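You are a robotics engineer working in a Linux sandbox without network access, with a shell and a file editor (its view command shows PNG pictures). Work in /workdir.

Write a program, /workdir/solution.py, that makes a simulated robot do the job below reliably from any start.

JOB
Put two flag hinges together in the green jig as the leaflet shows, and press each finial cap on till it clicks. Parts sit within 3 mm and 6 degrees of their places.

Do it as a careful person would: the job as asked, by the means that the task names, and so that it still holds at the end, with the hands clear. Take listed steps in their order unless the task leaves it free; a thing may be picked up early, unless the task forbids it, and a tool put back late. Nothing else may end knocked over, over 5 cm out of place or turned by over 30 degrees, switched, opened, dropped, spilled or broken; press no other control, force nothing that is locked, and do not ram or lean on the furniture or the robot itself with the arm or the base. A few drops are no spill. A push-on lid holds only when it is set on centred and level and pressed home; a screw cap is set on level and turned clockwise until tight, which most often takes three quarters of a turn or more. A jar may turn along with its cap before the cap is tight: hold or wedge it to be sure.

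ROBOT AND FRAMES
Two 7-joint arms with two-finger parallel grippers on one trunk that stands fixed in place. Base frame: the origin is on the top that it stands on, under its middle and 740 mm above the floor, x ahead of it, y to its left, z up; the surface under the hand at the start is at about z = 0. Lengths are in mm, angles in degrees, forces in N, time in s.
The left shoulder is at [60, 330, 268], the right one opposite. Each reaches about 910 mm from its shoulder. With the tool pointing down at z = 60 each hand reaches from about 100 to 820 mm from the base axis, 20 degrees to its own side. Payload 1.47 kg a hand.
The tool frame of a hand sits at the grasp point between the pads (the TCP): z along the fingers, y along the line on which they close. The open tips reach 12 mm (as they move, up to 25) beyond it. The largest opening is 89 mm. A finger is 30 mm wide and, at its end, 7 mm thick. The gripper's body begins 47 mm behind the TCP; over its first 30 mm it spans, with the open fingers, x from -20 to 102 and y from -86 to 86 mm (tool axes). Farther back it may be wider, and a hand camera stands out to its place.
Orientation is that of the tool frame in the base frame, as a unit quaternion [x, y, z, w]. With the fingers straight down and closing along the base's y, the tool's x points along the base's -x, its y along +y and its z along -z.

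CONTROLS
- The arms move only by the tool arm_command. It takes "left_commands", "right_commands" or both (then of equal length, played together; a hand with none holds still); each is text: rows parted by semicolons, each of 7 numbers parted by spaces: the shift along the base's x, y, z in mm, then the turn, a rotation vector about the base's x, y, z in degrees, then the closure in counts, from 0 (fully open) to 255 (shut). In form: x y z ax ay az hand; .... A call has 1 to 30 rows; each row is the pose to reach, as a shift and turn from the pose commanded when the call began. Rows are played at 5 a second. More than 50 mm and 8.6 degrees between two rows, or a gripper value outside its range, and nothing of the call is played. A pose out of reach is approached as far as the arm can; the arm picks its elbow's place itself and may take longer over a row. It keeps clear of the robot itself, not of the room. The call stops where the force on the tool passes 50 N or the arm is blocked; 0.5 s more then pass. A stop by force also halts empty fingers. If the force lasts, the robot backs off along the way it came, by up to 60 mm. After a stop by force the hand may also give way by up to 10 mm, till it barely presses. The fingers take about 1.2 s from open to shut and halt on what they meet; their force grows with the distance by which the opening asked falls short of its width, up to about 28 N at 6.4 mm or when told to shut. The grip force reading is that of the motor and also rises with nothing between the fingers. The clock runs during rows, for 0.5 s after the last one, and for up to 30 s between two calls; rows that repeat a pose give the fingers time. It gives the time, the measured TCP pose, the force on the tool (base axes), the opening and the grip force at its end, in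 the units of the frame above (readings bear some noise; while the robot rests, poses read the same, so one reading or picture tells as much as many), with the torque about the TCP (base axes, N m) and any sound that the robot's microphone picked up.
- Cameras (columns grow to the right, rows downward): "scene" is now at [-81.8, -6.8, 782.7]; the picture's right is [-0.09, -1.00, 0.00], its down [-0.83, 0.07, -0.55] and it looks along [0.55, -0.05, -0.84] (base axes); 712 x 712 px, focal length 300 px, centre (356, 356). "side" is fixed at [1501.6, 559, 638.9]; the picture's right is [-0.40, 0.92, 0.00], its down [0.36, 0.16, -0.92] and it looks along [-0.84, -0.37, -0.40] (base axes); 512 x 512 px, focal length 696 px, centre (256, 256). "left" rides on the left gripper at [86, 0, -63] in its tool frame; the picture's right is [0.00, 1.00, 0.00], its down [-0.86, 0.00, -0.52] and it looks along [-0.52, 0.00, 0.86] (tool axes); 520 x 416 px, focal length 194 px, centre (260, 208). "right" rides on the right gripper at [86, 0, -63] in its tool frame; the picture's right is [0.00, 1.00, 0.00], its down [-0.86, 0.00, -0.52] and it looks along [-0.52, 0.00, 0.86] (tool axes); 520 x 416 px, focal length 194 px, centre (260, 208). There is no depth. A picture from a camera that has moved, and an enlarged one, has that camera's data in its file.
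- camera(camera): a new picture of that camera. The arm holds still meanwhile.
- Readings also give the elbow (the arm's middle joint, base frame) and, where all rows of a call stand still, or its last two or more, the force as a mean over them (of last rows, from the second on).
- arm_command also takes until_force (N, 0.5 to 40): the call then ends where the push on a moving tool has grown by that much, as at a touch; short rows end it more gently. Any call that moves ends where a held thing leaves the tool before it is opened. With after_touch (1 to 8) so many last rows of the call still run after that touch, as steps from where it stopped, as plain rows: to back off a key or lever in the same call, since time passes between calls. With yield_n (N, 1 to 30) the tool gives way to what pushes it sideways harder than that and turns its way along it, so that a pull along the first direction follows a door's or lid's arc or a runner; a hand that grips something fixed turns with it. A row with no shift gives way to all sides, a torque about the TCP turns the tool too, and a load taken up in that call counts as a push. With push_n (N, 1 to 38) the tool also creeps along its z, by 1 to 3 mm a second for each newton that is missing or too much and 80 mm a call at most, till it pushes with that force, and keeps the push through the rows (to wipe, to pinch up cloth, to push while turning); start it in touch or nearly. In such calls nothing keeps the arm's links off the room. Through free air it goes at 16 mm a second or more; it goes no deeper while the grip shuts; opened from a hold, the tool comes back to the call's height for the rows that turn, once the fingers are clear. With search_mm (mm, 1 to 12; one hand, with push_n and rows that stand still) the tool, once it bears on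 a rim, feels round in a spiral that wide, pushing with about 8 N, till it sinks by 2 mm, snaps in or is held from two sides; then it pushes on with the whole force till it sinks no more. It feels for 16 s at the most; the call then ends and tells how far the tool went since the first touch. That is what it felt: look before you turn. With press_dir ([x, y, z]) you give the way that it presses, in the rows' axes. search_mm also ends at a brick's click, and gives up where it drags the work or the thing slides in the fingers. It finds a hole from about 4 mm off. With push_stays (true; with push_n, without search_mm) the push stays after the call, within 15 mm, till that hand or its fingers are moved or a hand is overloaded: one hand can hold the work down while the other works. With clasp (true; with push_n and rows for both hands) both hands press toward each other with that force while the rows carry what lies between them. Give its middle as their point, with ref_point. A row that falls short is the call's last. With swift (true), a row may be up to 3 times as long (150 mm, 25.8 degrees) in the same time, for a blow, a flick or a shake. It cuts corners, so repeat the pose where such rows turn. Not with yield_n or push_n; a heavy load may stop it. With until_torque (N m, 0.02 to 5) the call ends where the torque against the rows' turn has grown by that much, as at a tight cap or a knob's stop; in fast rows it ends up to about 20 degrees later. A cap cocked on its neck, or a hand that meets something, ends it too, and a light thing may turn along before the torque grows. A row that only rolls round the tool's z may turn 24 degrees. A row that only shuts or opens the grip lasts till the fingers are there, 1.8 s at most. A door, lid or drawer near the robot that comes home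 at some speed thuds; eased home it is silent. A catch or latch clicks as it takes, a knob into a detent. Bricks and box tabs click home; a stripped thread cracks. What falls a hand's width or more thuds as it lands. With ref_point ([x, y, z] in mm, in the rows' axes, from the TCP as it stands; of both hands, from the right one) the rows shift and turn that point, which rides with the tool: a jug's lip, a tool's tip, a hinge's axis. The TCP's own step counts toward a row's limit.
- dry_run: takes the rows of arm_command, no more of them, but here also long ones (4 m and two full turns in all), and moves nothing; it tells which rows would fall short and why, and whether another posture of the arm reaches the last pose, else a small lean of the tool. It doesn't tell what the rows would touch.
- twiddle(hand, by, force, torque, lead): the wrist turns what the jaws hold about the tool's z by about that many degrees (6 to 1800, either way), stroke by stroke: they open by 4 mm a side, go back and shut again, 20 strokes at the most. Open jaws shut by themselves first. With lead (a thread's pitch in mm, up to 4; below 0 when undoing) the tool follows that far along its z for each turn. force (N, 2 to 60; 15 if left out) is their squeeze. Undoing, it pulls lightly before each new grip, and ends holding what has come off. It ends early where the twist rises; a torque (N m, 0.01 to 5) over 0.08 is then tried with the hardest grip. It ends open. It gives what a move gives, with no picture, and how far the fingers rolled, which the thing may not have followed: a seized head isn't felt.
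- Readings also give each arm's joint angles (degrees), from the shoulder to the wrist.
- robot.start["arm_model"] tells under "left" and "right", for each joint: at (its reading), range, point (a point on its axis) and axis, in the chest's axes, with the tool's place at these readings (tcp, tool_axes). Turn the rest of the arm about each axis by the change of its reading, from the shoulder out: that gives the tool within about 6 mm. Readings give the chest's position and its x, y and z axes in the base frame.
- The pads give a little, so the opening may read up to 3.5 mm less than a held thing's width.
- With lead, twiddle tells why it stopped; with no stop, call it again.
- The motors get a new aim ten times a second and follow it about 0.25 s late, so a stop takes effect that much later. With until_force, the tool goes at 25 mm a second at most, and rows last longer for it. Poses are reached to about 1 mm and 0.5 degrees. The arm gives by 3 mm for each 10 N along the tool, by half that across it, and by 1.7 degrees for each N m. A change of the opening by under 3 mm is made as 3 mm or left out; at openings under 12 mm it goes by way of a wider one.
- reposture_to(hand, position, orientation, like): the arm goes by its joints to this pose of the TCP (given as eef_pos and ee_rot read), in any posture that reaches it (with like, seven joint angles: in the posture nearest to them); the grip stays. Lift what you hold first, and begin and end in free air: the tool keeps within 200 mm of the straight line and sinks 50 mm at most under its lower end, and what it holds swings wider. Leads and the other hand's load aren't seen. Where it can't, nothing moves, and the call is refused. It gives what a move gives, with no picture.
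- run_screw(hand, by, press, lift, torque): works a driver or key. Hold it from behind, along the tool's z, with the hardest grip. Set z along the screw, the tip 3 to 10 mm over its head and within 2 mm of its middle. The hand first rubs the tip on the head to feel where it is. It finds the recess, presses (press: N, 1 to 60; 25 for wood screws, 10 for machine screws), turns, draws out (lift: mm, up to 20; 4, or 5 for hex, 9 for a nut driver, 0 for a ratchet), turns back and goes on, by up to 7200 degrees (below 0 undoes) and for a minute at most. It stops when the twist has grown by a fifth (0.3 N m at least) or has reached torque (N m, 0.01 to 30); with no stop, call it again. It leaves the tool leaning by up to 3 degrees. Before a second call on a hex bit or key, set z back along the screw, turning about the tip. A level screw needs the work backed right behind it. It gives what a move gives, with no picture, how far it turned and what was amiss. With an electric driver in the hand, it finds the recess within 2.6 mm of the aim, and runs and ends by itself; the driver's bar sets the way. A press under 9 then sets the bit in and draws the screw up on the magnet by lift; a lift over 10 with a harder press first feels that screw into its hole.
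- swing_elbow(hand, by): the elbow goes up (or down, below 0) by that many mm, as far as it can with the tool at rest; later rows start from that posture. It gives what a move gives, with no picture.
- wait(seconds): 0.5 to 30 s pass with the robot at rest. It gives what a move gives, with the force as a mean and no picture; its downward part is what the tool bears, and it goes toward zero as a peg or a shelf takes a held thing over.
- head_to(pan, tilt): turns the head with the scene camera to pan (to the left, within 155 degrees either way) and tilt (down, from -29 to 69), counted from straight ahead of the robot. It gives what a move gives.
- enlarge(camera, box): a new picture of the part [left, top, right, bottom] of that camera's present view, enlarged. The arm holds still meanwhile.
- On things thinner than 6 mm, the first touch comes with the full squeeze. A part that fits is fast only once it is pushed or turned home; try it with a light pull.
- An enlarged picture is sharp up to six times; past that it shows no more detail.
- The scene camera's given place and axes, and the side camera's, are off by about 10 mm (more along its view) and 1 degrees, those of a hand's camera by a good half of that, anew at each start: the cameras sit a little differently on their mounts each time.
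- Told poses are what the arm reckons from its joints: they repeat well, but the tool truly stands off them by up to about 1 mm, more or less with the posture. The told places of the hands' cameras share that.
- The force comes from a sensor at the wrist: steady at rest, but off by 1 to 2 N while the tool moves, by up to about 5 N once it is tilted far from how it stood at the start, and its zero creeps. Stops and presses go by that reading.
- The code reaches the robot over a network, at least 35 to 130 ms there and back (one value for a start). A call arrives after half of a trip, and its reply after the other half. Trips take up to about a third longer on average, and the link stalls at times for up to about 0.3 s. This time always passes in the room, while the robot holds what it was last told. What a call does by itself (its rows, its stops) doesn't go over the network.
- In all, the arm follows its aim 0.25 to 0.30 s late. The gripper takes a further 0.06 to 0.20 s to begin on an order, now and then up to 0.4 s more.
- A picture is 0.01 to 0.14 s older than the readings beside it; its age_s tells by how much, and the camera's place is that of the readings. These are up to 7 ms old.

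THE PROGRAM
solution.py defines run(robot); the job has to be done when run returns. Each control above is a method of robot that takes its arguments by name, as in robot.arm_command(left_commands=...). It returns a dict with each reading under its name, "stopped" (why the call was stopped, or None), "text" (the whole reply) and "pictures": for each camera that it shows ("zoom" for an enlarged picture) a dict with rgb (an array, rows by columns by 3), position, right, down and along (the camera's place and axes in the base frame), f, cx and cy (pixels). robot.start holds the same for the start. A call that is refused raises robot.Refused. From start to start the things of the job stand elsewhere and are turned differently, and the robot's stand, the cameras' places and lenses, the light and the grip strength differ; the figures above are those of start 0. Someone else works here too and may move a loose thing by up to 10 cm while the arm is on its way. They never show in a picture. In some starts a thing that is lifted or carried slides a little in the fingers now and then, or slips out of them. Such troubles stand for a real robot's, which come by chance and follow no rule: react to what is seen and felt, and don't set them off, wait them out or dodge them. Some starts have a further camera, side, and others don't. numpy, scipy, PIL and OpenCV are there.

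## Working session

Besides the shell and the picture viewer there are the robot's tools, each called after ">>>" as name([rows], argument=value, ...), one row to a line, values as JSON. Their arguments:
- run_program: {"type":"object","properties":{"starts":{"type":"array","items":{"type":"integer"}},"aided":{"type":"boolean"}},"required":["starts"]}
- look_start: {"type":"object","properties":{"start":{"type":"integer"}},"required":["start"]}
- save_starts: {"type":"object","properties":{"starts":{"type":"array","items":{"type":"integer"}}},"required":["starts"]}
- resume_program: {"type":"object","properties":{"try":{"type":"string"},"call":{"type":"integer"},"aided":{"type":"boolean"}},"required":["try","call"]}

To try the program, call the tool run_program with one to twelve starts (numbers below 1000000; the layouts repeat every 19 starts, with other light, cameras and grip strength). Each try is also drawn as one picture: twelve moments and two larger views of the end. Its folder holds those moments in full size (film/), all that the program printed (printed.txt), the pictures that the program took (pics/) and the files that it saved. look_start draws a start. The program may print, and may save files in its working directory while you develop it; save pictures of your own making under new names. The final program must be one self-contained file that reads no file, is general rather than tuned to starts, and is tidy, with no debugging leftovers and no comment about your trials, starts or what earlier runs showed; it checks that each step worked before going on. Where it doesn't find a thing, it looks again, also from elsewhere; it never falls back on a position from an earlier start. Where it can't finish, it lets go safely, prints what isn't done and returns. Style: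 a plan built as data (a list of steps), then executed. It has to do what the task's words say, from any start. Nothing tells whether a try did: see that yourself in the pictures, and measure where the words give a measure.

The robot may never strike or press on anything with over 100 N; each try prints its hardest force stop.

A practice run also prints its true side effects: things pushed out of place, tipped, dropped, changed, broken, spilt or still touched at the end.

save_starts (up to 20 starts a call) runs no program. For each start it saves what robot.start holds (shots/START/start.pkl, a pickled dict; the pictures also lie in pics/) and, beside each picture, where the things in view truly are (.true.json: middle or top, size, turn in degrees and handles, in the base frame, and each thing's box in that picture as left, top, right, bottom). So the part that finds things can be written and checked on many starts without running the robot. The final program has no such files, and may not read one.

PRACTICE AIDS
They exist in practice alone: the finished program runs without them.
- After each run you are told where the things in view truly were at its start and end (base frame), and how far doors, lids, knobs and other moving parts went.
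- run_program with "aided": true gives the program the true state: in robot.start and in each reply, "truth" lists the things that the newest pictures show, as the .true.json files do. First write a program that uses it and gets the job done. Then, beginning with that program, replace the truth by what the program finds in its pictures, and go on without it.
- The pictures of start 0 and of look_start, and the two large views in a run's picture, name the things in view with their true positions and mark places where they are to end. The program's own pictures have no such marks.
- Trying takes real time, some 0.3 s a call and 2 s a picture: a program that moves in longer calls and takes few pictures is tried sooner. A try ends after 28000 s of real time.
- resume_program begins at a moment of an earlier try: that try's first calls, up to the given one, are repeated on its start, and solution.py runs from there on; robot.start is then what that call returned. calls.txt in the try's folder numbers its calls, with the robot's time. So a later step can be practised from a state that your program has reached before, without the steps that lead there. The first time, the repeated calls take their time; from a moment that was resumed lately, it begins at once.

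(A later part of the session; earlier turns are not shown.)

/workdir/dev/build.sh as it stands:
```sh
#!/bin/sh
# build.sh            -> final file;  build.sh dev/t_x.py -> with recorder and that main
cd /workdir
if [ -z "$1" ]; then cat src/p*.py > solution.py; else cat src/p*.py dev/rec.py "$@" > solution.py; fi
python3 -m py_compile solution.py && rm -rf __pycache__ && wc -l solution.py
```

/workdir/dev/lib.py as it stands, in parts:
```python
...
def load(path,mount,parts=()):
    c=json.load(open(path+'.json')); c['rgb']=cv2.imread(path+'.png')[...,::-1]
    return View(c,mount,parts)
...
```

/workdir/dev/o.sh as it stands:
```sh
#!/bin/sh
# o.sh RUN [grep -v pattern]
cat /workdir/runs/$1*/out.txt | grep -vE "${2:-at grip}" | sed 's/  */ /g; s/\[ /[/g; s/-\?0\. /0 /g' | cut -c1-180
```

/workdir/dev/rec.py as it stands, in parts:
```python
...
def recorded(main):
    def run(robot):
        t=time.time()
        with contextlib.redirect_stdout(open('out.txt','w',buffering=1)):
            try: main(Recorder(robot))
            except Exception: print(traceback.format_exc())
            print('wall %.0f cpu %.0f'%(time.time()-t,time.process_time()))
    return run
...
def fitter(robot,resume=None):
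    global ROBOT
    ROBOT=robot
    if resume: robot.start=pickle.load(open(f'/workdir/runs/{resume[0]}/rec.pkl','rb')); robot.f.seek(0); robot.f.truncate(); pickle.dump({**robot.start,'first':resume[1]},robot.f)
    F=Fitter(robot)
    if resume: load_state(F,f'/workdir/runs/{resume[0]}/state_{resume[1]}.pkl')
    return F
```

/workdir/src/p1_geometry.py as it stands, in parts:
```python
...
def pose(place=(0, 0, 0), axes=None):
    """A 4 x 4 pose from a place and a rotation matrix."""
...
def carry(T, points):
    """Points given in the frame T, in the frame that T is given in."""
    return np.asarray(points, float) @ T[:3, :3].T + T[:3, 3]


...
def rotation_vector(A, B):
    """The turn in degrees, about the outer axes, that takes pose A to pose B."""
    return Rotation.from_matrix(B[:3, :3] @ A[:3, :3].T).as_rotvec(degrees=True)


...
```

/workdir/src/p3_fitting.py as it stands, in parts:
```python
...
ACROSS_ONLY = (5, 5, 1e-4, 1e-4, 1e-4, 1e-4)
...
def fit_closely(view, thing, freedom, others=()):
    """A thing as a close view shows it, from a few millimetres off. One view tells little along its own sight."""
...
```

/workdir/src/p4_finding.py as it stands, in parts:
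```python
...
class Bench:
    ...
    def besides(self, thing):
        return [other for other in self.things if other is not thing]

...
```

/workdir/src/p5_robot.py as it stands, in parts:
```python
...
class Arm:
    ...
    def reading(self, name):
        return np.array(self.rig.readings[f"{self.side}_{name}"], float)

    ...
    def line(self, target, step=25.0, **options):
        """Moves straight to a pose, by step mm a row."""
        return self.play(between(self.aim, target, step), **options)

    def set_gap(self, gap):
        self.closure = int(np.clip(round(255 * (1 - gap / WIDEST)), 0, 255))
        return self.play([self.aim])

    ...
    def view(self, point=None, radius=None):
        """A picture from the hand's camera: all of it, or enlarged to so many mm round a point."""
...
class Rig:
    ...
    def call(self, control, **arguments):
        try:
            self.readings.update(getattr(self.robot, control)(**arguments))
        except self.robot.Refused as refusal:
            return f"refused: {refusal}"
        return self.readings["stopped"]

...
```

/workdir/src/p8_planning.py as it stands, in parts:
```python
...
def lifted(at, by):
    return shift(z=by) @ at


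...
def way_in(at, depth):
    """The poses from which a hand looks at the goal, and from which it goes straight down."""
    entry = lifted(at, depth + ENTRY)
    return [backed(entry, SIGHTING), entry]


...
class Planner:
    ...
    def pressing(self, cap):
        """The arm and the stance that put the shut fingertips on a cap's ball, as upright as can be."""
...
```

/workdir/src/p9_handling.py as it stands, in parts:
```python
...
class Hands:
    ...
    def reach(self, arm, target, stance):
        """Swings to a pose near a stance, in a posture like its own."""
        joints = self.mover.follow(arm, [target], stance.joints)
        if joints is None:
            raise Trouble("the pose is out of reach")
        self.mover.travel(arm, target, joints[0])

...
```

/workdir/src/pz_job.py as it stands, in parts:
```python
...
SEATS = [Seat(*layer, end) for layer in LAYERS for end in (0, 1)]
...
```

```bash
cd /workdir; cat dev/rec.py dev/t_job.py; tail -25 runs/019_start0/cmds.txt | cut -c1-260; sh dev/o.sh 019 | tail -20
```

```text
# ---- development recorder
import pickle, time, contextlib, traceback
np.set_printoptions(precision=1, suppress=True, linewidth=170)
def six(T): return np.r_[T[:3,3],Rotation.from_matrix(T[:3,:3]).as_rotvec(degrees=True)]
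class Recorder:
    def __init__(s, robot):
        s._r=robot; s.start=robot.start; s.Refused=robot.Refused; s.n=0; s.f=open('rec.pkl','wb'); s.c=open('cmds.txt','w')
        pickle.dump(robot.start,s.f); s.truth=None; s.seen={}
    def __getattr__(s, name):
        def call(**kw):
            try: r=getattr(s._r,name)(**kw)
            except s.Refused as e:
                pickle.dump((name,kw,str(e)),s.f); print('REFUSED',name,str(e)[:200]); raise
            s.n+=1
            if r.get('truth'): s.truth=r['truth']; s.seen.update({(t['name'],*np.round(np.array(t['centre'])/4)):t for t in s.truth})
            slim={**r,'pictures':{k:{**p,'rgb':cv2.imencode('.png',p['rgb'],[cv2.IMWRITE_PNG_COMPRESSION,1])[1]} for k,p in r.get('pictures',{}).items()}}
            pickle.dump((name,kw,slim),s.f); s.f.flush()
            h=kw.get('hand') or ('left' if 'left_commands' in kw else 'right' if 'right_commands' in kw else None)
            if h:
                rows=kw.get(h+'_commands','').split(';')
                extra=[l for l in r['text'].split('\n') if not l.startswith(('left','right','time_s','chest','head pan'))]
                print(s.n,r['time_s'],name[:4],h[0],len(rows),rows[-1],{k:v for k,v in kw.items() if k in('until_force','push_n','search_mm','yield_n')} or '','->',r[h+'_eef_pos'],'F',r[h+'_contact_force'],'gap',r[h+'_finger_gap'],r[h+'_gripper_force'],'dq %.0f'%np.abs(np.subtract(kw['like'],r[h+'_joint angles'])).max() if 'like' in kw else '','STOP' if r['stopped'] else '',' '.join(extra)[:400],file=s.c)
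            else: print(s.n,name,kw,file=s.c)
            s.c.flush()
            return r
        return call
def recorded(main):
    def run(robot):
        t=time.time()
        with contextlib.redirect_stdout(open('out.txt','w',buffering=1)):
            try: main(Recorder(robot))
            except Exception: print(traceback.format_exc())
            print('wall %.0f cpu %.0f'%(time.time()-t,time.process_time()))
    return run
KN={'headed hinge pin':PIN,'flag leaf':LEAF,'red thrust ring':RING,'brass washer':WASHER,'black finial cap':CAP,'wooden pin board':PIN_BOARD,'wooden leaf board':LEAF_BOARD,'flag hinge pair leaflet':LEAFLET}
def desc(t): return '%s %s tilt %.0f s%.1f'%(t.kind.name,t.middle.round(1),angle_between(t.at[:3,2],Z),t.score)
def compare(robot,bench):
    for t in bench.things:
        c=[x for x in robot.seen.values() if KN.get(x['name']) is t.kind]
        if c: x=min(c,key=lambda x:np.linalg.norm(x['centre']-t.middle)); print(desc(t),'| off',(t.middle-x['centre']).round(1),'tilt',x.get('tilt'))
        else: print(desc(t))
ROBOT=None
def log(*a): print('  ',ROBOT.n if ROBOT else '',*a)
def log_transfer(t):
    log('transfer',t.arm.side,desc(t.part),'w',t.grip.pinch.width,t.grip.opening,'hold',inverse(t.grip.at)[:3,3],'tilts %.0f %.0f'%tuple(np.sign(s.at[2,0]+1e-6)*angle_between(s.at[:3,2],-Z) for s in(t.pick,t.put)),'cost %.1f'%t.cost,'to',t.end[:3,3].round(),'cpu %.0f'%time.process_time())
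ALLK={k.name:k for k in PARTS+FIXTURES}
def save_state(F):
    b=F.bench; n=F.rig.robot.n
    pickle.dump(dict(things=[(t.kind.name,t.at,t.score) for t in b.things],mounted={SEATS.index(k):b.things.index(t) for k,t in b.mounted.items()},
        errors=[a.mount.error for a in F.rig.arms],closure=[a.closure for a in F.rig.arms],working=[a.side for a in F.mover.working],n=n,extra=getattr(F,'pressed',None),
        parked={a.side:[(t.at,[(s.at,s.half,s.round) for s in t.shape.solids]) for t in v] for a,v in F.mover.parked.items()},
        readings={k:v for k,v in F.rig.readings.items() if k not in('pictures','truth')}),open(f'state_{n}.pkl','wb'))
def load_state(F,path):
    d=pickle.load(open(path,'rb')); b=F.bench
    b.things=[Thing(ALLK[k],a,sc) for k,a,sc in d['things']]; b.mounted={SEATS[k]:b.things[i] for k,i in d['mounted'].items()}
    for a,e,c in zip(F.rig.arms,d['errors'],d['closure']):
        a.mount.error=e; a.closure=c; F.mover.parked[a]=[]
        for at,so in d['parked'][a.side]:
            sh=Shape(1); sh.solids=[Solid(*x) for x in so]; F.mover.parked[a].append(obstacle(sh,at))
    F.rig.readings.update(d['readings']); F.mover.working=[a for a in F.rig.arms if a.side in d['working']]; F.rig.robot.n=d['n']
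    for a in F.rig.arms: a.aim=a.at
def fitter(robot,resume=None):
    global ROBOT
    ROBOT=robot
    if resume: robot.start=pickle.load(open(f'/workdir/runs/{resume[0]}/rec.pkl','rb')); robot.f.seek(0); robot.f.truncate(); pickle.dump({**robot.start,'first':resume[1]},robot.f)
    F=Fitter(robot)
    if resume: load_state(F,f'/workdir/runs/{resume[0]}/state_{resume[1]}.pkl')
    return F
def main(robot):
    F=fitter(robot,('018_start0',277)); b=F.bench; F.lookout.examined=set(b.things)
    for seat in SEATS[:11]:
        for i in range(2):
            if seat in b.mounted: continue
            print('==',seat.name,seat.end,F.rig.readings['time_s'])
            with suppress(Trouble): F.mount(seat)
            save_state(F)
    print([t for t in robot.truth if 'cap' in t['name']])
    F.hands.press(b.mounted[seat])
    print([t for t in robot.truth if 'cap' in t['name']])
run=recorded(main)
295 enlarge {'camera': 'right', 'box': [214, 166, 301, 235]}
296 681.4 arm_ r 4  -33.43 26.16 -42.43 0.00 0.00 -1.15 172 {'until_force': 5.0} -> [283.1, -115.1, 57.1] F [0.1, -0.1, -0.4] gap 28.4 0.1   
297 enlarge {'camera': 'right', 'box': [208, 199, 306, 278]}
298 683.5 arm_ r 7  -18.86 15.77 -24.75 -0.00 -0.00 0.70 172 {'until_force': 5.0} -> [264.7, -99.5, 31.9] F [0.1, -0.1, -0.4] gap 28.4 0.1   
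299 684.9 arm_ r 4  -2.77 2.19 -3.54 0.00 0.00 0.00 172 {'until_force': 5.0} -> [261.5, -97.5, 28.9] F [0.3, -0.2, -0.3] gap 28.4 0.1   
300 686.3 arm_ r 1 0.00 0.00 0.00 0.00 0.00 0.00 255  -> [261.5, -97.5, 28.9] F [0.1, -0.2, -0.2] gap 18.0 28.1   
301 688.7 arm_ r 9  44.38 -35.08 76.57 0.00 0.00 0.00 255  -> [306.7, -132.5, 105.3] F [0.2, -0.3, -0.9] gap 18.0 27.8   
302 694.0 repo r 1   -> [446.2, -24.6, 182.6] F [-0.1, 0.3, -0.7] gap 18.0 27.6 dq 1  
303 enlarge {'camera': 'right', 'box': [187, 226, 323, 334]}
304 enlarge {'camera': 'right', 'box': [213, 163, 300, 232]}
305 695.5 arm_ r 3  -7.94 30.77 -31.62 -0.07 0.90 -0.00 255  -> [437.6, 6.2, 151.1] F [-0.1, -0.3, -1.0] gap 18.0 27.9   
306 699.3 arm_ r 18  0.00 0.00 -26.00 0.00 0.00 0.00 255 {'until_force': 5.0} -> [438.6, 6.3, 131.6] F [-0.3, 0.2, -0.2] gap 18.0 28.4  STOP stopped in row 16 (right hand): the force on the tool changed by as much as was asked; the commanded pose now lies on t
307 700.5 arm_ r 1 0.00 0.00 0.00 0.00 0.00 0.00 172  -> [438.3, 6.3, 131.7] F [0.2, -0.1, -0.8] gap 28.8 0.3   
308 702.7 arm_ r 8  19.60 -68.83 69.84 0.00 0.00 0.00 172  -> [457.2, -63.2, 201.9] F [-0.3, -0.1, -0.7] gap 28.8 0.0   
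309 enlarge {'camera': 'right', 'box': [214, 166, 300, 235]}
310 704.1 arm_ r 1 0.00 0.00 0.00 0.00 0.00 0.00 255  -> [457.4, -63.4, 201.8] F [-0.2, 0.0, -0.6] gap 0.0 22.3   
311 706.0 repo r 1   -> [432.4, 25.6, 220.8] F [-0.2, 0.1, 0.2] gap 0.0 21.9 dq 5  
312 enlarge {'camera': 'right', 'box': [215, 168, 301, 237]}
313 707.3 arm_ r 3  -0.58 -0.28 -43.00 0.00 0.00 0.00 255  -> [432.5, 24.7, 178.9] F [0.1, 0.3, 0.2] gap 0.0 21.9   
314 711.0 arm_ r 20  0.00 0.00 -24.00 0.00 0.00 0.00 255 {'until_force': 3} -> [432.5, 24.9, 163.9] F [-0.2, 0.0, 1.1] gap 0.0 22.6  STOP stopped in row 15 (right hand): the force on the tool changed by as much as was asked; the commanded pose now lies on the 
315 716.4 arm_ r 24  -0.50 -0.38 -27.76 0.03 -0.11 0.06 255 {'until_force': 38} -> [436.0, 30.7, 162.2] F [-4.4, -2.2, 37.0] gap 0.0 21.8   
316 717.6 arm_ r 3  -4.00 -6.18 15.94 -1.30 1.31 0.06 255  -> [430.9, 21.0, 163.3] F [0.7, 1.0, 15.4] gap 0.0 21.9   
317 718.9 arm_ r 9  1.10 3.52 -9.16 0.40 -0.60 -0.16 255 {'until_force': 3} -> [431.1, 22.7, 163.6] F [-0.1, 0.2, 2.2] gap 0.0 21.9  STOP stopped in row 4 (right hand): the force on the tool changed by as much as was asked; the commanded pose now lies on the r
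318 720.3 arm_ r 4  1.47 2.11 57.54 0.34 -0.38 -0.16 255  -> [432.0, 24.5, 220.3] F [0.0, 0.1, 0.1] gap 0.0 22.6   
319 enlarge {'camera': 'right', 'box': [214, 167, 300, 237]}
 283 sight [-2.2 1.6 0 ] [0 0 1.7] 0.08
 284 TROUBLE the cap is not seen where it was
 288 examined cap [376.8 120.8 8.8] tilt 90 s9.2 False
 292 examined cap [457.2 169.2 8.6] tilt 101 s9.8 True
== cap 0 669.9
 292 transfer right cap [256.9 -94.5 8.8] tilt 90 s9.9 w 18 29 hold [-9.9 0 17.9] tilts 45 -45 cost 18.3 to [433. 25. 124.] cpu 14
 295 sight [0.5 0.6 0 ] [0 0 -1.2] 0.69
 297 sight [0.3 0.1 0 ] [0 0 0.7] 0.77
 303 load [0.2 0.2 0.2] [0.7 0.2 -0.6] 0.62 | loose [0.5 0 0 ] [0.2 1. -0.2] 0.62 gap 18.0
 304 aim [-0.4 -0.1 0.1] 0.56
 306 lowered 1.8 of 9 [-0.3 0.2 -0.2]
 309 check [0.1 0.1 0.1] [0.1 0.2 0 ] 0.51
[{'name': 'black finial cap', 'centre': [433.0, 25.0, 126.0], 'size': [18.0, 18.0, 28.0], 'yaw': -73.0, 'tilt': 0, 'foot_top_z': [112.0, 140.0]}, {'name': 'black finial cap', 'cent
 312 cap seen [-0.6 -0.3 0.4] 0.78
 314 touch [0.5 0.4 -0.2] [-0.2 0 1.1]
 315 pressed [4. 6.2 -1.9] [-4.4 -2.2 37. ]
 317 touch [-0.9 -1.8 -0.5] [-0.1 0.2 2.2]
 319 cap seen [-0.6 -0.5 0.5] 0.73
[{'name': 'black finial cap', 'centre': [432.0, 25.0, 126.0], 'size': [18.0, 18.0, 28.0], 'yaw': -72.0, 'tilt': 0, 'foot_top_z': [112.0, 140.0]}, {'name': 'black finial cap', 'cent
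wall 105 cpu 14
```

```bash
cd /workdir; python3 - <<'E'
import pickle
f=open('runs/019_start0/rec.pkl','rb')
s=pickle.load(f); n=s['first']
while True:
    try: name,kw,r=pickle.load(f)
    except EOFError: break
    if isinstance(r,str): continue
    n+=1
    if n in (306,307,314,315,316): 
        print(n,[l for l in r['text'].split('\n') if not l.startswith(('left','chest','head pan','right_joint','right_elb'))])
    if n==319:
        print(r.keys())
        for t in r['truth']:
            if abs(t['centre'][0]-432)<40 and abs(t['centre'][1]-25)<40: print(t)
E
ls runs/019_start0 runs/019_start0/film; cat runs/019_start0/printed.txt | head; sed -n 1,153p src/p2_shapes.py | grep -n -i -A14 "def cap_shape\|def pin_shape"
```

```text
306 ['time_s: 699.3', 'right_eef_pos: [438.6, 6.3, 131.6]', 'right_ee_rot: [0.73, -0.562, -0.312, -0.231]', 'right_contact_force: [-0.3, 0.2, -0.2]', 'right_moment: [0.1, 0.02, 0.02]', 'right_finger_gap: 18.0', 'right_gripper_force: 28.4', "right joints allow a turn about the tool's z of: [120.0, -230.0]", "stopped in row 16 (right hand): the force on the tool changed by as much as was asked; the commanded pose now lies on the row's line, as far along as the tool got"]
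307 ['time_s: 700.5', 'right_eef_pos: [438.3, 6.3, 131.7]', 'right_ee_rot: [0.731, -0.564, -0.31, -0.228]', 'right_contact_force: [0.2, -0.1, -0.8]', 'right_mean force: [0.11, 0.02, -0.55]', 'right_moment: [0.1, 0.03, 0.02]', 'right_finger_gap: 28.8', 'right_gripper_force: 0.3', "right joints allow a turn about the tool's z of: [120.0, -230.0]"]
314 ['time_s: 711.0', 'right_eef_pos: [432.5, 24.9, 163.9]', 'right_ee_rot: [0.966, 0.258, -0.001, 0.0]', 'right_contact_force: [-0.2, 0.0, 1.1]', 'right_moment: [-0.02, -0.03, 0.0]', 'right_finger_gap: 0.0', 'right_gripper_force: 22.6', "right joints allow a turn about the tool's z of: [160.0, -190.0]", "stopped in row 15 (right hand): the force on the tool changed by as much as was asked; the commanded pose now lies on the row's line, as far along as the tool got"]
315 ['time_s: 716.4', 'right_eef_pos: [436.0, 30.7, 162.2]', 'right_ee_rot: [0.966, 0.258, 0.014, -0.008]', 'right_contact_force: [-4.4, -2.2, 37.0]', 'right_moment: [-0.06, 0.0, 0.0]', 'right_finger_gap: 0.0', 'right_gripper_force: 21.8', "right joints allow a turn about the tool's z of: [170.0, -230.0]"]
316 ['time_s: 717.6', 'right_eef_pos: [430.9, 21.0, 163.3]', 'right_ee_rot: [0.966, 0.26, -0.006, 0.002]', 'right_contact_force: [0.7, 1.0, 15.4]', 'right_moment: [-0.05, 0.05, 0.0]', 'right_finger_gap: 0.0', 'right_gripper_force: 21.9', "right joints allow a turn about the tool's z of: [160.0, -190.0]"]
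dict_keys(['stopped', 'text', '5.94 times; it has an f, cx and cy of its own', 'truth', 'pictures'])
{'name': 'headed hinge pin', 'centre': [432.0, 25.0, 64.0], 'size': [18.0, 18.0, 111.0], 'yaw': -171.0, 'tilt': 0, 'foot_top_z': [8.0, 119.0]}
{'name': 'flag leaf', 'centre': [456.0, 25.0, 86.0], 'size': [65.0, 18.0, 40.0], 'yaw': 0.0, 'tilt': 0, 'foot_top_z': [66.0, 106.0]}
{'name': 'brass washer', 'centre': [432.0, 25.0, 108.0], 'size': [22.0, 22.0, 4.0], 'yaw': 120.0, 'tilt': 0, 'foot_top_z': [106.0, 110.0]}
{'name': 'flag leaf', 'centre': [409.0, 25.0, 38.0], 'size': [65.0, 18.0, 40.0], 'yaw': 180.0, 'tilt': 0, 'foot_top_z': [18.0, 58.0]}
{'name': 'red thrust ring', 'centre': [432.0, 25.0, 62.0], 'size': [22.0, 22.0, 8.0], 'yaw': 92.0, 'tilt': 0, 'foot_top_z': [58.0, 66.0]}
{'name': 'black finial cap', 'centre': [432.0, 25.0, 126.0], 'size': [18.0, 18.0, 28.0], 'yaw': -72.0, 'tilt': 0, 'foot_top_z': [112.0, 140.0]}
runs/019_start0:
calls.txt
cmds.txt
film
film.png
out.txt
pics
printed.txt
rec.pkl
solution.py
state_292.pkl
state_309.pkl

runs/019_start0/film:
00_499s.png
01_537s.png
02_537s.png
03_566s.png
04_597s.png
05_597s.png
06_629s.png
07_629s.png
08_668s.png
09_704s.png
10_704s.png
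11_720s.png
47:def pin_shape():
48-    foot, neck, tip = -55.5, PIN_HEAD - 55.5, 55.5
49-    profile = [(0, foot), (8.5, foot), (9, foot + 0.5), (9, neck - 0.5), (8.5, neck), (5, neck),
50-               (5, tip - 1.6), (3.5, tip), (0, tip)]
51-    shape = Shape(1.2).tube(9, foot + 0.5, neck - 0.5).tube(8.5, foot, neck)
52-    return shape.tube(5, neck, tip - 1.6).tube(3.5, tip - 1.6, tip).lathe(profile, [2, 3, 5, 6, 7])
53-
54-
55-def leaf_shape():
56-    shape = Shape(1.2).tube(9, -20, 20, 6.1).tube(9, -19.2, 19.2, 5.3).box((8.8, -1.5, -20), (56, 1.5, 20))
57-    shape.lathe([(6.1, -20), (9, -20), (9, 20), (6.1, 20), (5.3, 19.2), (5.3, -19.2)], range(6))
58-    for (x, z), side in itertools.product([(29, 0), (43, 11), (43, -11)], (-1, 1)):
59-        shape.circle(2.95, (0, 1), (-1, 0), shift(x, 1.5 * side, z) @ turn(X, -90 * side))
60-    return shape
61-
--
73:def cap_shape():
74-    profile = [(6.1, -14), (9, -14), (9, -5), (9, -0.3), (4.7, 1.5), (6.8, 4.2), (7.5, 7), (6.9, 9.8),
75-               (5.15, 12.4), (0, 14), (0, -4), (6.1, -4)]
76-    shape = Shape(1.2).tube(9, -14, -0.3).tube(4.7, -0.3, 12.4).tube(6.8, 4.2, 9.8).tube(2, 12, 14)
77-    return shape.lathe(profile, range(4))
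78-
79-
80-def trunk_shapes():
81-    """The robot's fixed parts: the camera mast and the feet of both arms."""
82-    yield Shape(1).tube(52, 0, 86).block((-135, -28, 84), (71, 28, 107)).block((-135, -40, 48), (0, 60, 107))
83-    yield Shape(1).rod((0, 0, 106), (-165, 0, 700), 24)
84-    for y in (-330, 330):
85-        foot = Shape(1).tube(65, 0, 12, at=shift(60, y)).tube(48, 0, 190, at=shift(60, y))
86-        yield foot.block((-55, y - 28, 0), (60, y + 28, 70))
87-
```

```bash
cd /workdir; cat > dev/t_press.py <<'E'
def main(robot):
    F=fitter(robot,('019_start0',309)); b=F.bench; F.lookout.examined=set(b.things); H=F.hands
    cap=b.mounted[SEATS[10]]
    arm,stance=F.planner.pressing(cap)
    arm.set_gap(0)
    H.reach(arm,way_in(stance.at,0)[0],stance)
    seen=fit_closely(arm.view(cap.middle,30),cap,ACROSS_ONLY,b.besides(cap))
    target=pose((seen.middle-cap.middle)*[1,1,0])@stance.at
    arm.line(lifted(target,6),15)
    arm.line(lifted(target,-10),1.2,until_force=3)
    at0=arm.at; tip=lambda:carry(arm.at,24*Z)-carry(at0,24*Z)
    def say(r): print(tip(),rotation_vector(at0,arm.at),arm.reading('contact_force'),arm.reading('moment')*100,[l for l in r['text'].split('\n') if not l.startswith(('left','right','chest','head pan'))])
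    tot=np.zeros(3)
    for i in range(30):
        d=-tip()*[0.8,0.8,0]-1.5*Z; tot+=d
        F.rig.call('arm_command',right_commands='%.2f %.2f %.2f 0 0 0 255'%tuple(d)); print(tot,end=' '); say(F.rig.readings)
        if arm.reading('contact_force')[2]>45 or F.rig.readings['stopped']: break
    arm.view(cap.middle,30); print([t for t in robot.truth if 'cap' in t['name'] or 'pin' in t['name']])
    F.rig.call('arm_command',right_commands='; '.join('%.2f %.2f %.2f 0 0 0 255'%tuple(-tot*k/8+(20*Z if k==8 else 0)) for k in range(1,9))); say(F.rig.readings)
    arm.view(cap.middle,30); print([t for t in robot.truth if 'cap' in t['name']])
run=recorded(main)
E
sh dev/build.sh dev/t_press.py
```

```text
2390 solution.py
```

>>> resume_program(try="runs/019_start0", call=309, aided=true)

```text
start 0: the program ran to its end; ended at 732 s after 32 calls; force stops 0; side effects: none; picture: runs/020_start0/film.png
truly, at the start (base frame, mm): headed hinge pin middle [283.0, 168.0, 60.0], turned -165.0 degrees; flag leaf middle [656.0, 60.0, 27.0], turned -14.0 degrees; flag leaf middle [769.0, -13.0, 32.0], turned -130.0 degrees; red thrust ring middle [512.0, -117.0, 11.0], turned 130.0 degrees; brass washer middle [185.0, 143.0, 28.0], turned -165.0 degrees; headed hinge pin middle [235.0, 156.0, 60.0], turned -165.0 degrees; flag leaf middle [682.0, -26.0, 32.0], turned 124.0 degrees; flag leaf middle [524.0, -72.0, 20.0], turned 121.0 degrees; red thrust ring middle [387.0, -71.0, 4.0], turned 33.0 degrees; brass washer middle [138.0, 130.0, 28.0], turned -165.0 degrees; black finial cap middle [257.0, -93.0, 9.0], turned -39.0 degrees; black finial cap middle [377.0, 122.0, 9.0], turned 154.0 degrees; flag hinge pair leaflet middle [587.0, -265.0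, 133.0], turned -169.0 degrees; wooden pin board middle [222.0, 116.0, 17.0], turned -165.0 degrees
truly, at the end (base frame, mm): headed hinge pin middle [432.0, 25.0, 64.0], turned -171.0 degrees; flag leaf middle [545.0, 25.0, 86.0], turned 180.0 degrees; flag leaf middle [456.0, 25.0, 86.0], turned 0.0 degrees; red thrust ring middle [569.0, 25.0, 62.0], turned -162.0 degrees; brass washer middle [433.0, 25.0, 108.0], turned 121.0 degrees; headed hinge pin middle [568.0, 25.0, 64.0], turned 180.0 degrees; flag leaf middle [592.0, 25.0, 38.0], turned 0.0 degrees; flag leaf middle [409.0, 25.0, 38.0], turned 180.0 degrees; red thrust ring middle [433.0, 26.0, 62.0], turned 91.0 degrees; brass washer middle [569.0, 24.0, 108.0], turned 150.0 degrees; black finial cap middle [432.0, 25.0, 125.0], turned -73.0 degrees; black finial cap middle [458.0, 170.0, 9.0], turned 82.0 degrees; wooden pin board middle [222.0, 116.0, 17.0], turned -165.0 degrees; flag hinge pair leaflet middle [587.0, -265.0, 133.0], turned -169.0 degrees; wooden leaf board middle [780.0, 25.0, 13.0], turned 180.0 degrees
```

```bash
cd /workdir; cat runs/020_start0/out.txt | cut -c1-330
```

```text
[ 0.   0.  -1.5] [ 0.   0.2 -0.1] [ 0.1 -0.1  0. ] [-0.3 -0.2  2.4] [ 1. -2.  0.] ['time_s: 710.9']
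[-0.  -0.1 -3. ] [ 0.6 -0.  -0.2] [ 0.2 -0.2  0. ] [-0.4 -0.1  5.4] [2. 1. 0.] ['time_s: 711.8']
[-0.5 -0.1 -4.5] [ 0.5  0.7 -0.3] [ 0.2 -0.2  0. ] [-0.4 -0.3  6.8] [-1. -1.  0.] ['time_s: 712.6']
[-0.9 -0.6 -6. ] [ 0.9  0.5 -0.4] [ 0.3 -0.4  0. ] [-0.8 -0.1  9.2] [-1. -4.  0.] ['time_s: 713.4']
[-1.6 -1.1 -7.5] [ 0.6  0.5 -0.4] [ 0.4 -0.5  0. ] [-0.5 -0.1 10.2] [-1. -5.  0.] ['time_s: 714.2']
[-2.1 -1.4 -9. ] [ 0.6  0.7 -0.5] [ 0.5 -0.6  0. ] [-0.6 -0.2 11.5] [-2. -6.  0.] ['time_s: 715.2']
[ -2.6  -2.  -10.5] [ 0.3  0.6 -0.6] [ 0.5 -0.7  0. ] [-0.4 -0.1 13.9] [-2. -4.  0.] ['time_s: 716.0']
[ -2.8  -2.5 -12. ] [ 0.4  0.2 -0.6] [ 0.7 -0.8  0. ] [-0.1 -0.1 15.6] [ 3. -4.  0.] ['time_s: 716.9']
[ -3.1  -2.7 -13.5] [ 0.7  1.  -0.6] [ 0.7 -0.9  0. ] [-0.4 -0.1 18.1] [-2. -4.  0.] ['time_s: 717.7']
[ -3.7  -3.5 -15. ] [ 0.2 -0.2 -0.8] [ 0.8 -0.8  0. ] [-0.3 -0.1 19.9] [ 4. -6. -1.] ['time_s: 718.5']
[ -3.8  -3.3 -16.5] [ 0.6  0.4 -0.9] [ 0.8 -1.   0. ] [-0.4 -0.3 22.6] [ 2. -5.  0.] ['time_s: 719.3']
[ -4.3  -3.6 -18. ] [ 0.9  1.2 -1. ] [ 1. -1.  0.] [ 0.   0.  23.2] [ 2. -4.  1.] ['time_s: 720.1']
[ -5.   -4.6 -19.5] [ 0.3  0.5 -2. ] [ 1.  -1.3  0. ] [-0.3  0.1 24.9] [-1. -6.  1.] ['time_s: 720.9', 'heard: snap']
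[ -5.3  -5.  -21. ] [ 0.2  0.4 -2.1] [ 1.2 -1.2  0. ] [-0.4  0.2 26. ] [ 0. -7.  1.] ['time_s: 721.7']
[ -5.5  -5.3 -22.5] [ 0.7  0.8 -2.1] [ 1.3 -1.3  0. ] [-0.8 -0.1 28.8] [ 0. -5.  0.] ['time_s: 722.5']
[ -6.  -6. -24.] [ 0.5  0.6 -2.1] [ 1.3 -1.4  0. ] [-0.6 -0.1 30.4] [ 0. -5.  1.] ['time_s: 723.3']
[ -6.4  -6.4 -25.5] [ 0.8  0.2 -2.1] [ 1.4 -1.6  0. ] [-0.7  0.1 32.8] [ 2. -5.  1.] ['time_s: 724.1']
[ -7.   -6.6 -27. ] [ 0.5  0.7 -2.2] [ 1.5 -1.7  0. ] [-0.4 -0.2 34.1] [ 2. -8.  0.] ['time_s: 724.9']
[ -7.4  -7.2 -28.5] [ 0.4  0.6 -2.2] [ 1.5 -1.7  0. ] [-0.1  0.  35.3] [ 2. -7.  0.] ['time_s: 725.8']
[ -7.8  -7.7 -30. ] [ 0.8  0.4 -2.2] [ 1.7 -1.8  0. ] [-0.7 -0.1 38.7] [ 3. -7.  0.] ['time_s: 726.6']
[ -8.4  -8.  -31.5] [ 0.7  0.1 -1.9] [ 1.7 -2.   0. ] [-0.5  0.1 39.9] [  2. -10.   1.] ['time_s: 727.4']
[ -9.   -8.1 -33. ] [ 0.7  0.8 -2.1] [ 1.9 -2.1  0. ] [-0.9  0.  42.6] [  4. -13.   0.] ['time_s: 728.2']
[ -9.5  -8.7 -34.5] [ 0.3  0.6 -2.1] [ 1.9 -2.2  0. ] [-0.6 -0.2 44.2] [  5. -12.   0.] ['time_s: 729.0']
[ -9.8  -9.2 -36. ] [ 0.6  1.1 -2.1] [ 2.  -2.3  0. ] [-0.7 -0.1 46.7] [  4. -11.   0.] ['time_s: 729.8']
[{'name': 'headed hinge pin', 'centre': [433.0, 26.0, 63.0], 'size': [18.0, 18.0, 111.0], 'yaw': -171.0, 'tilt': 1, 'foot_top_z': [8.0, 119.0]}, {'name': 'headed hinge pin', 'centre': [568.0, 25.0, 64.0], 'size': [18.0, 18.0, 111.0], 'yaw': 180.0, 'tilt': 0, 'foot_top_z': [8.0, 119.0]}, {'name': 'black finial cap', 'centre': [43
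[ 0.  -0.5 19.7] [0. 0. 0.] [ 0.  -0.2  0.6] [2. 0. 0.] ['time_s: 732.3']
[{'name': 'black finial cap', 'centre': [432.0, 25.0, 125.0], 'size': [18.0, 18.0, 28.0], 'yaw': -73.0, 'tilt': 0, 'foot_top_z': [111.0, 139.0]}, {'name': 'black finial cap', 'centre': [458.0, 170.0, 9.0], 'size': [18.0, 18.0, 28.0], 'yaw': 82.0, 'tilt': 102, 'foot_top_z': [-4.0, 21.0]}]
wall 46 cpu 1
```

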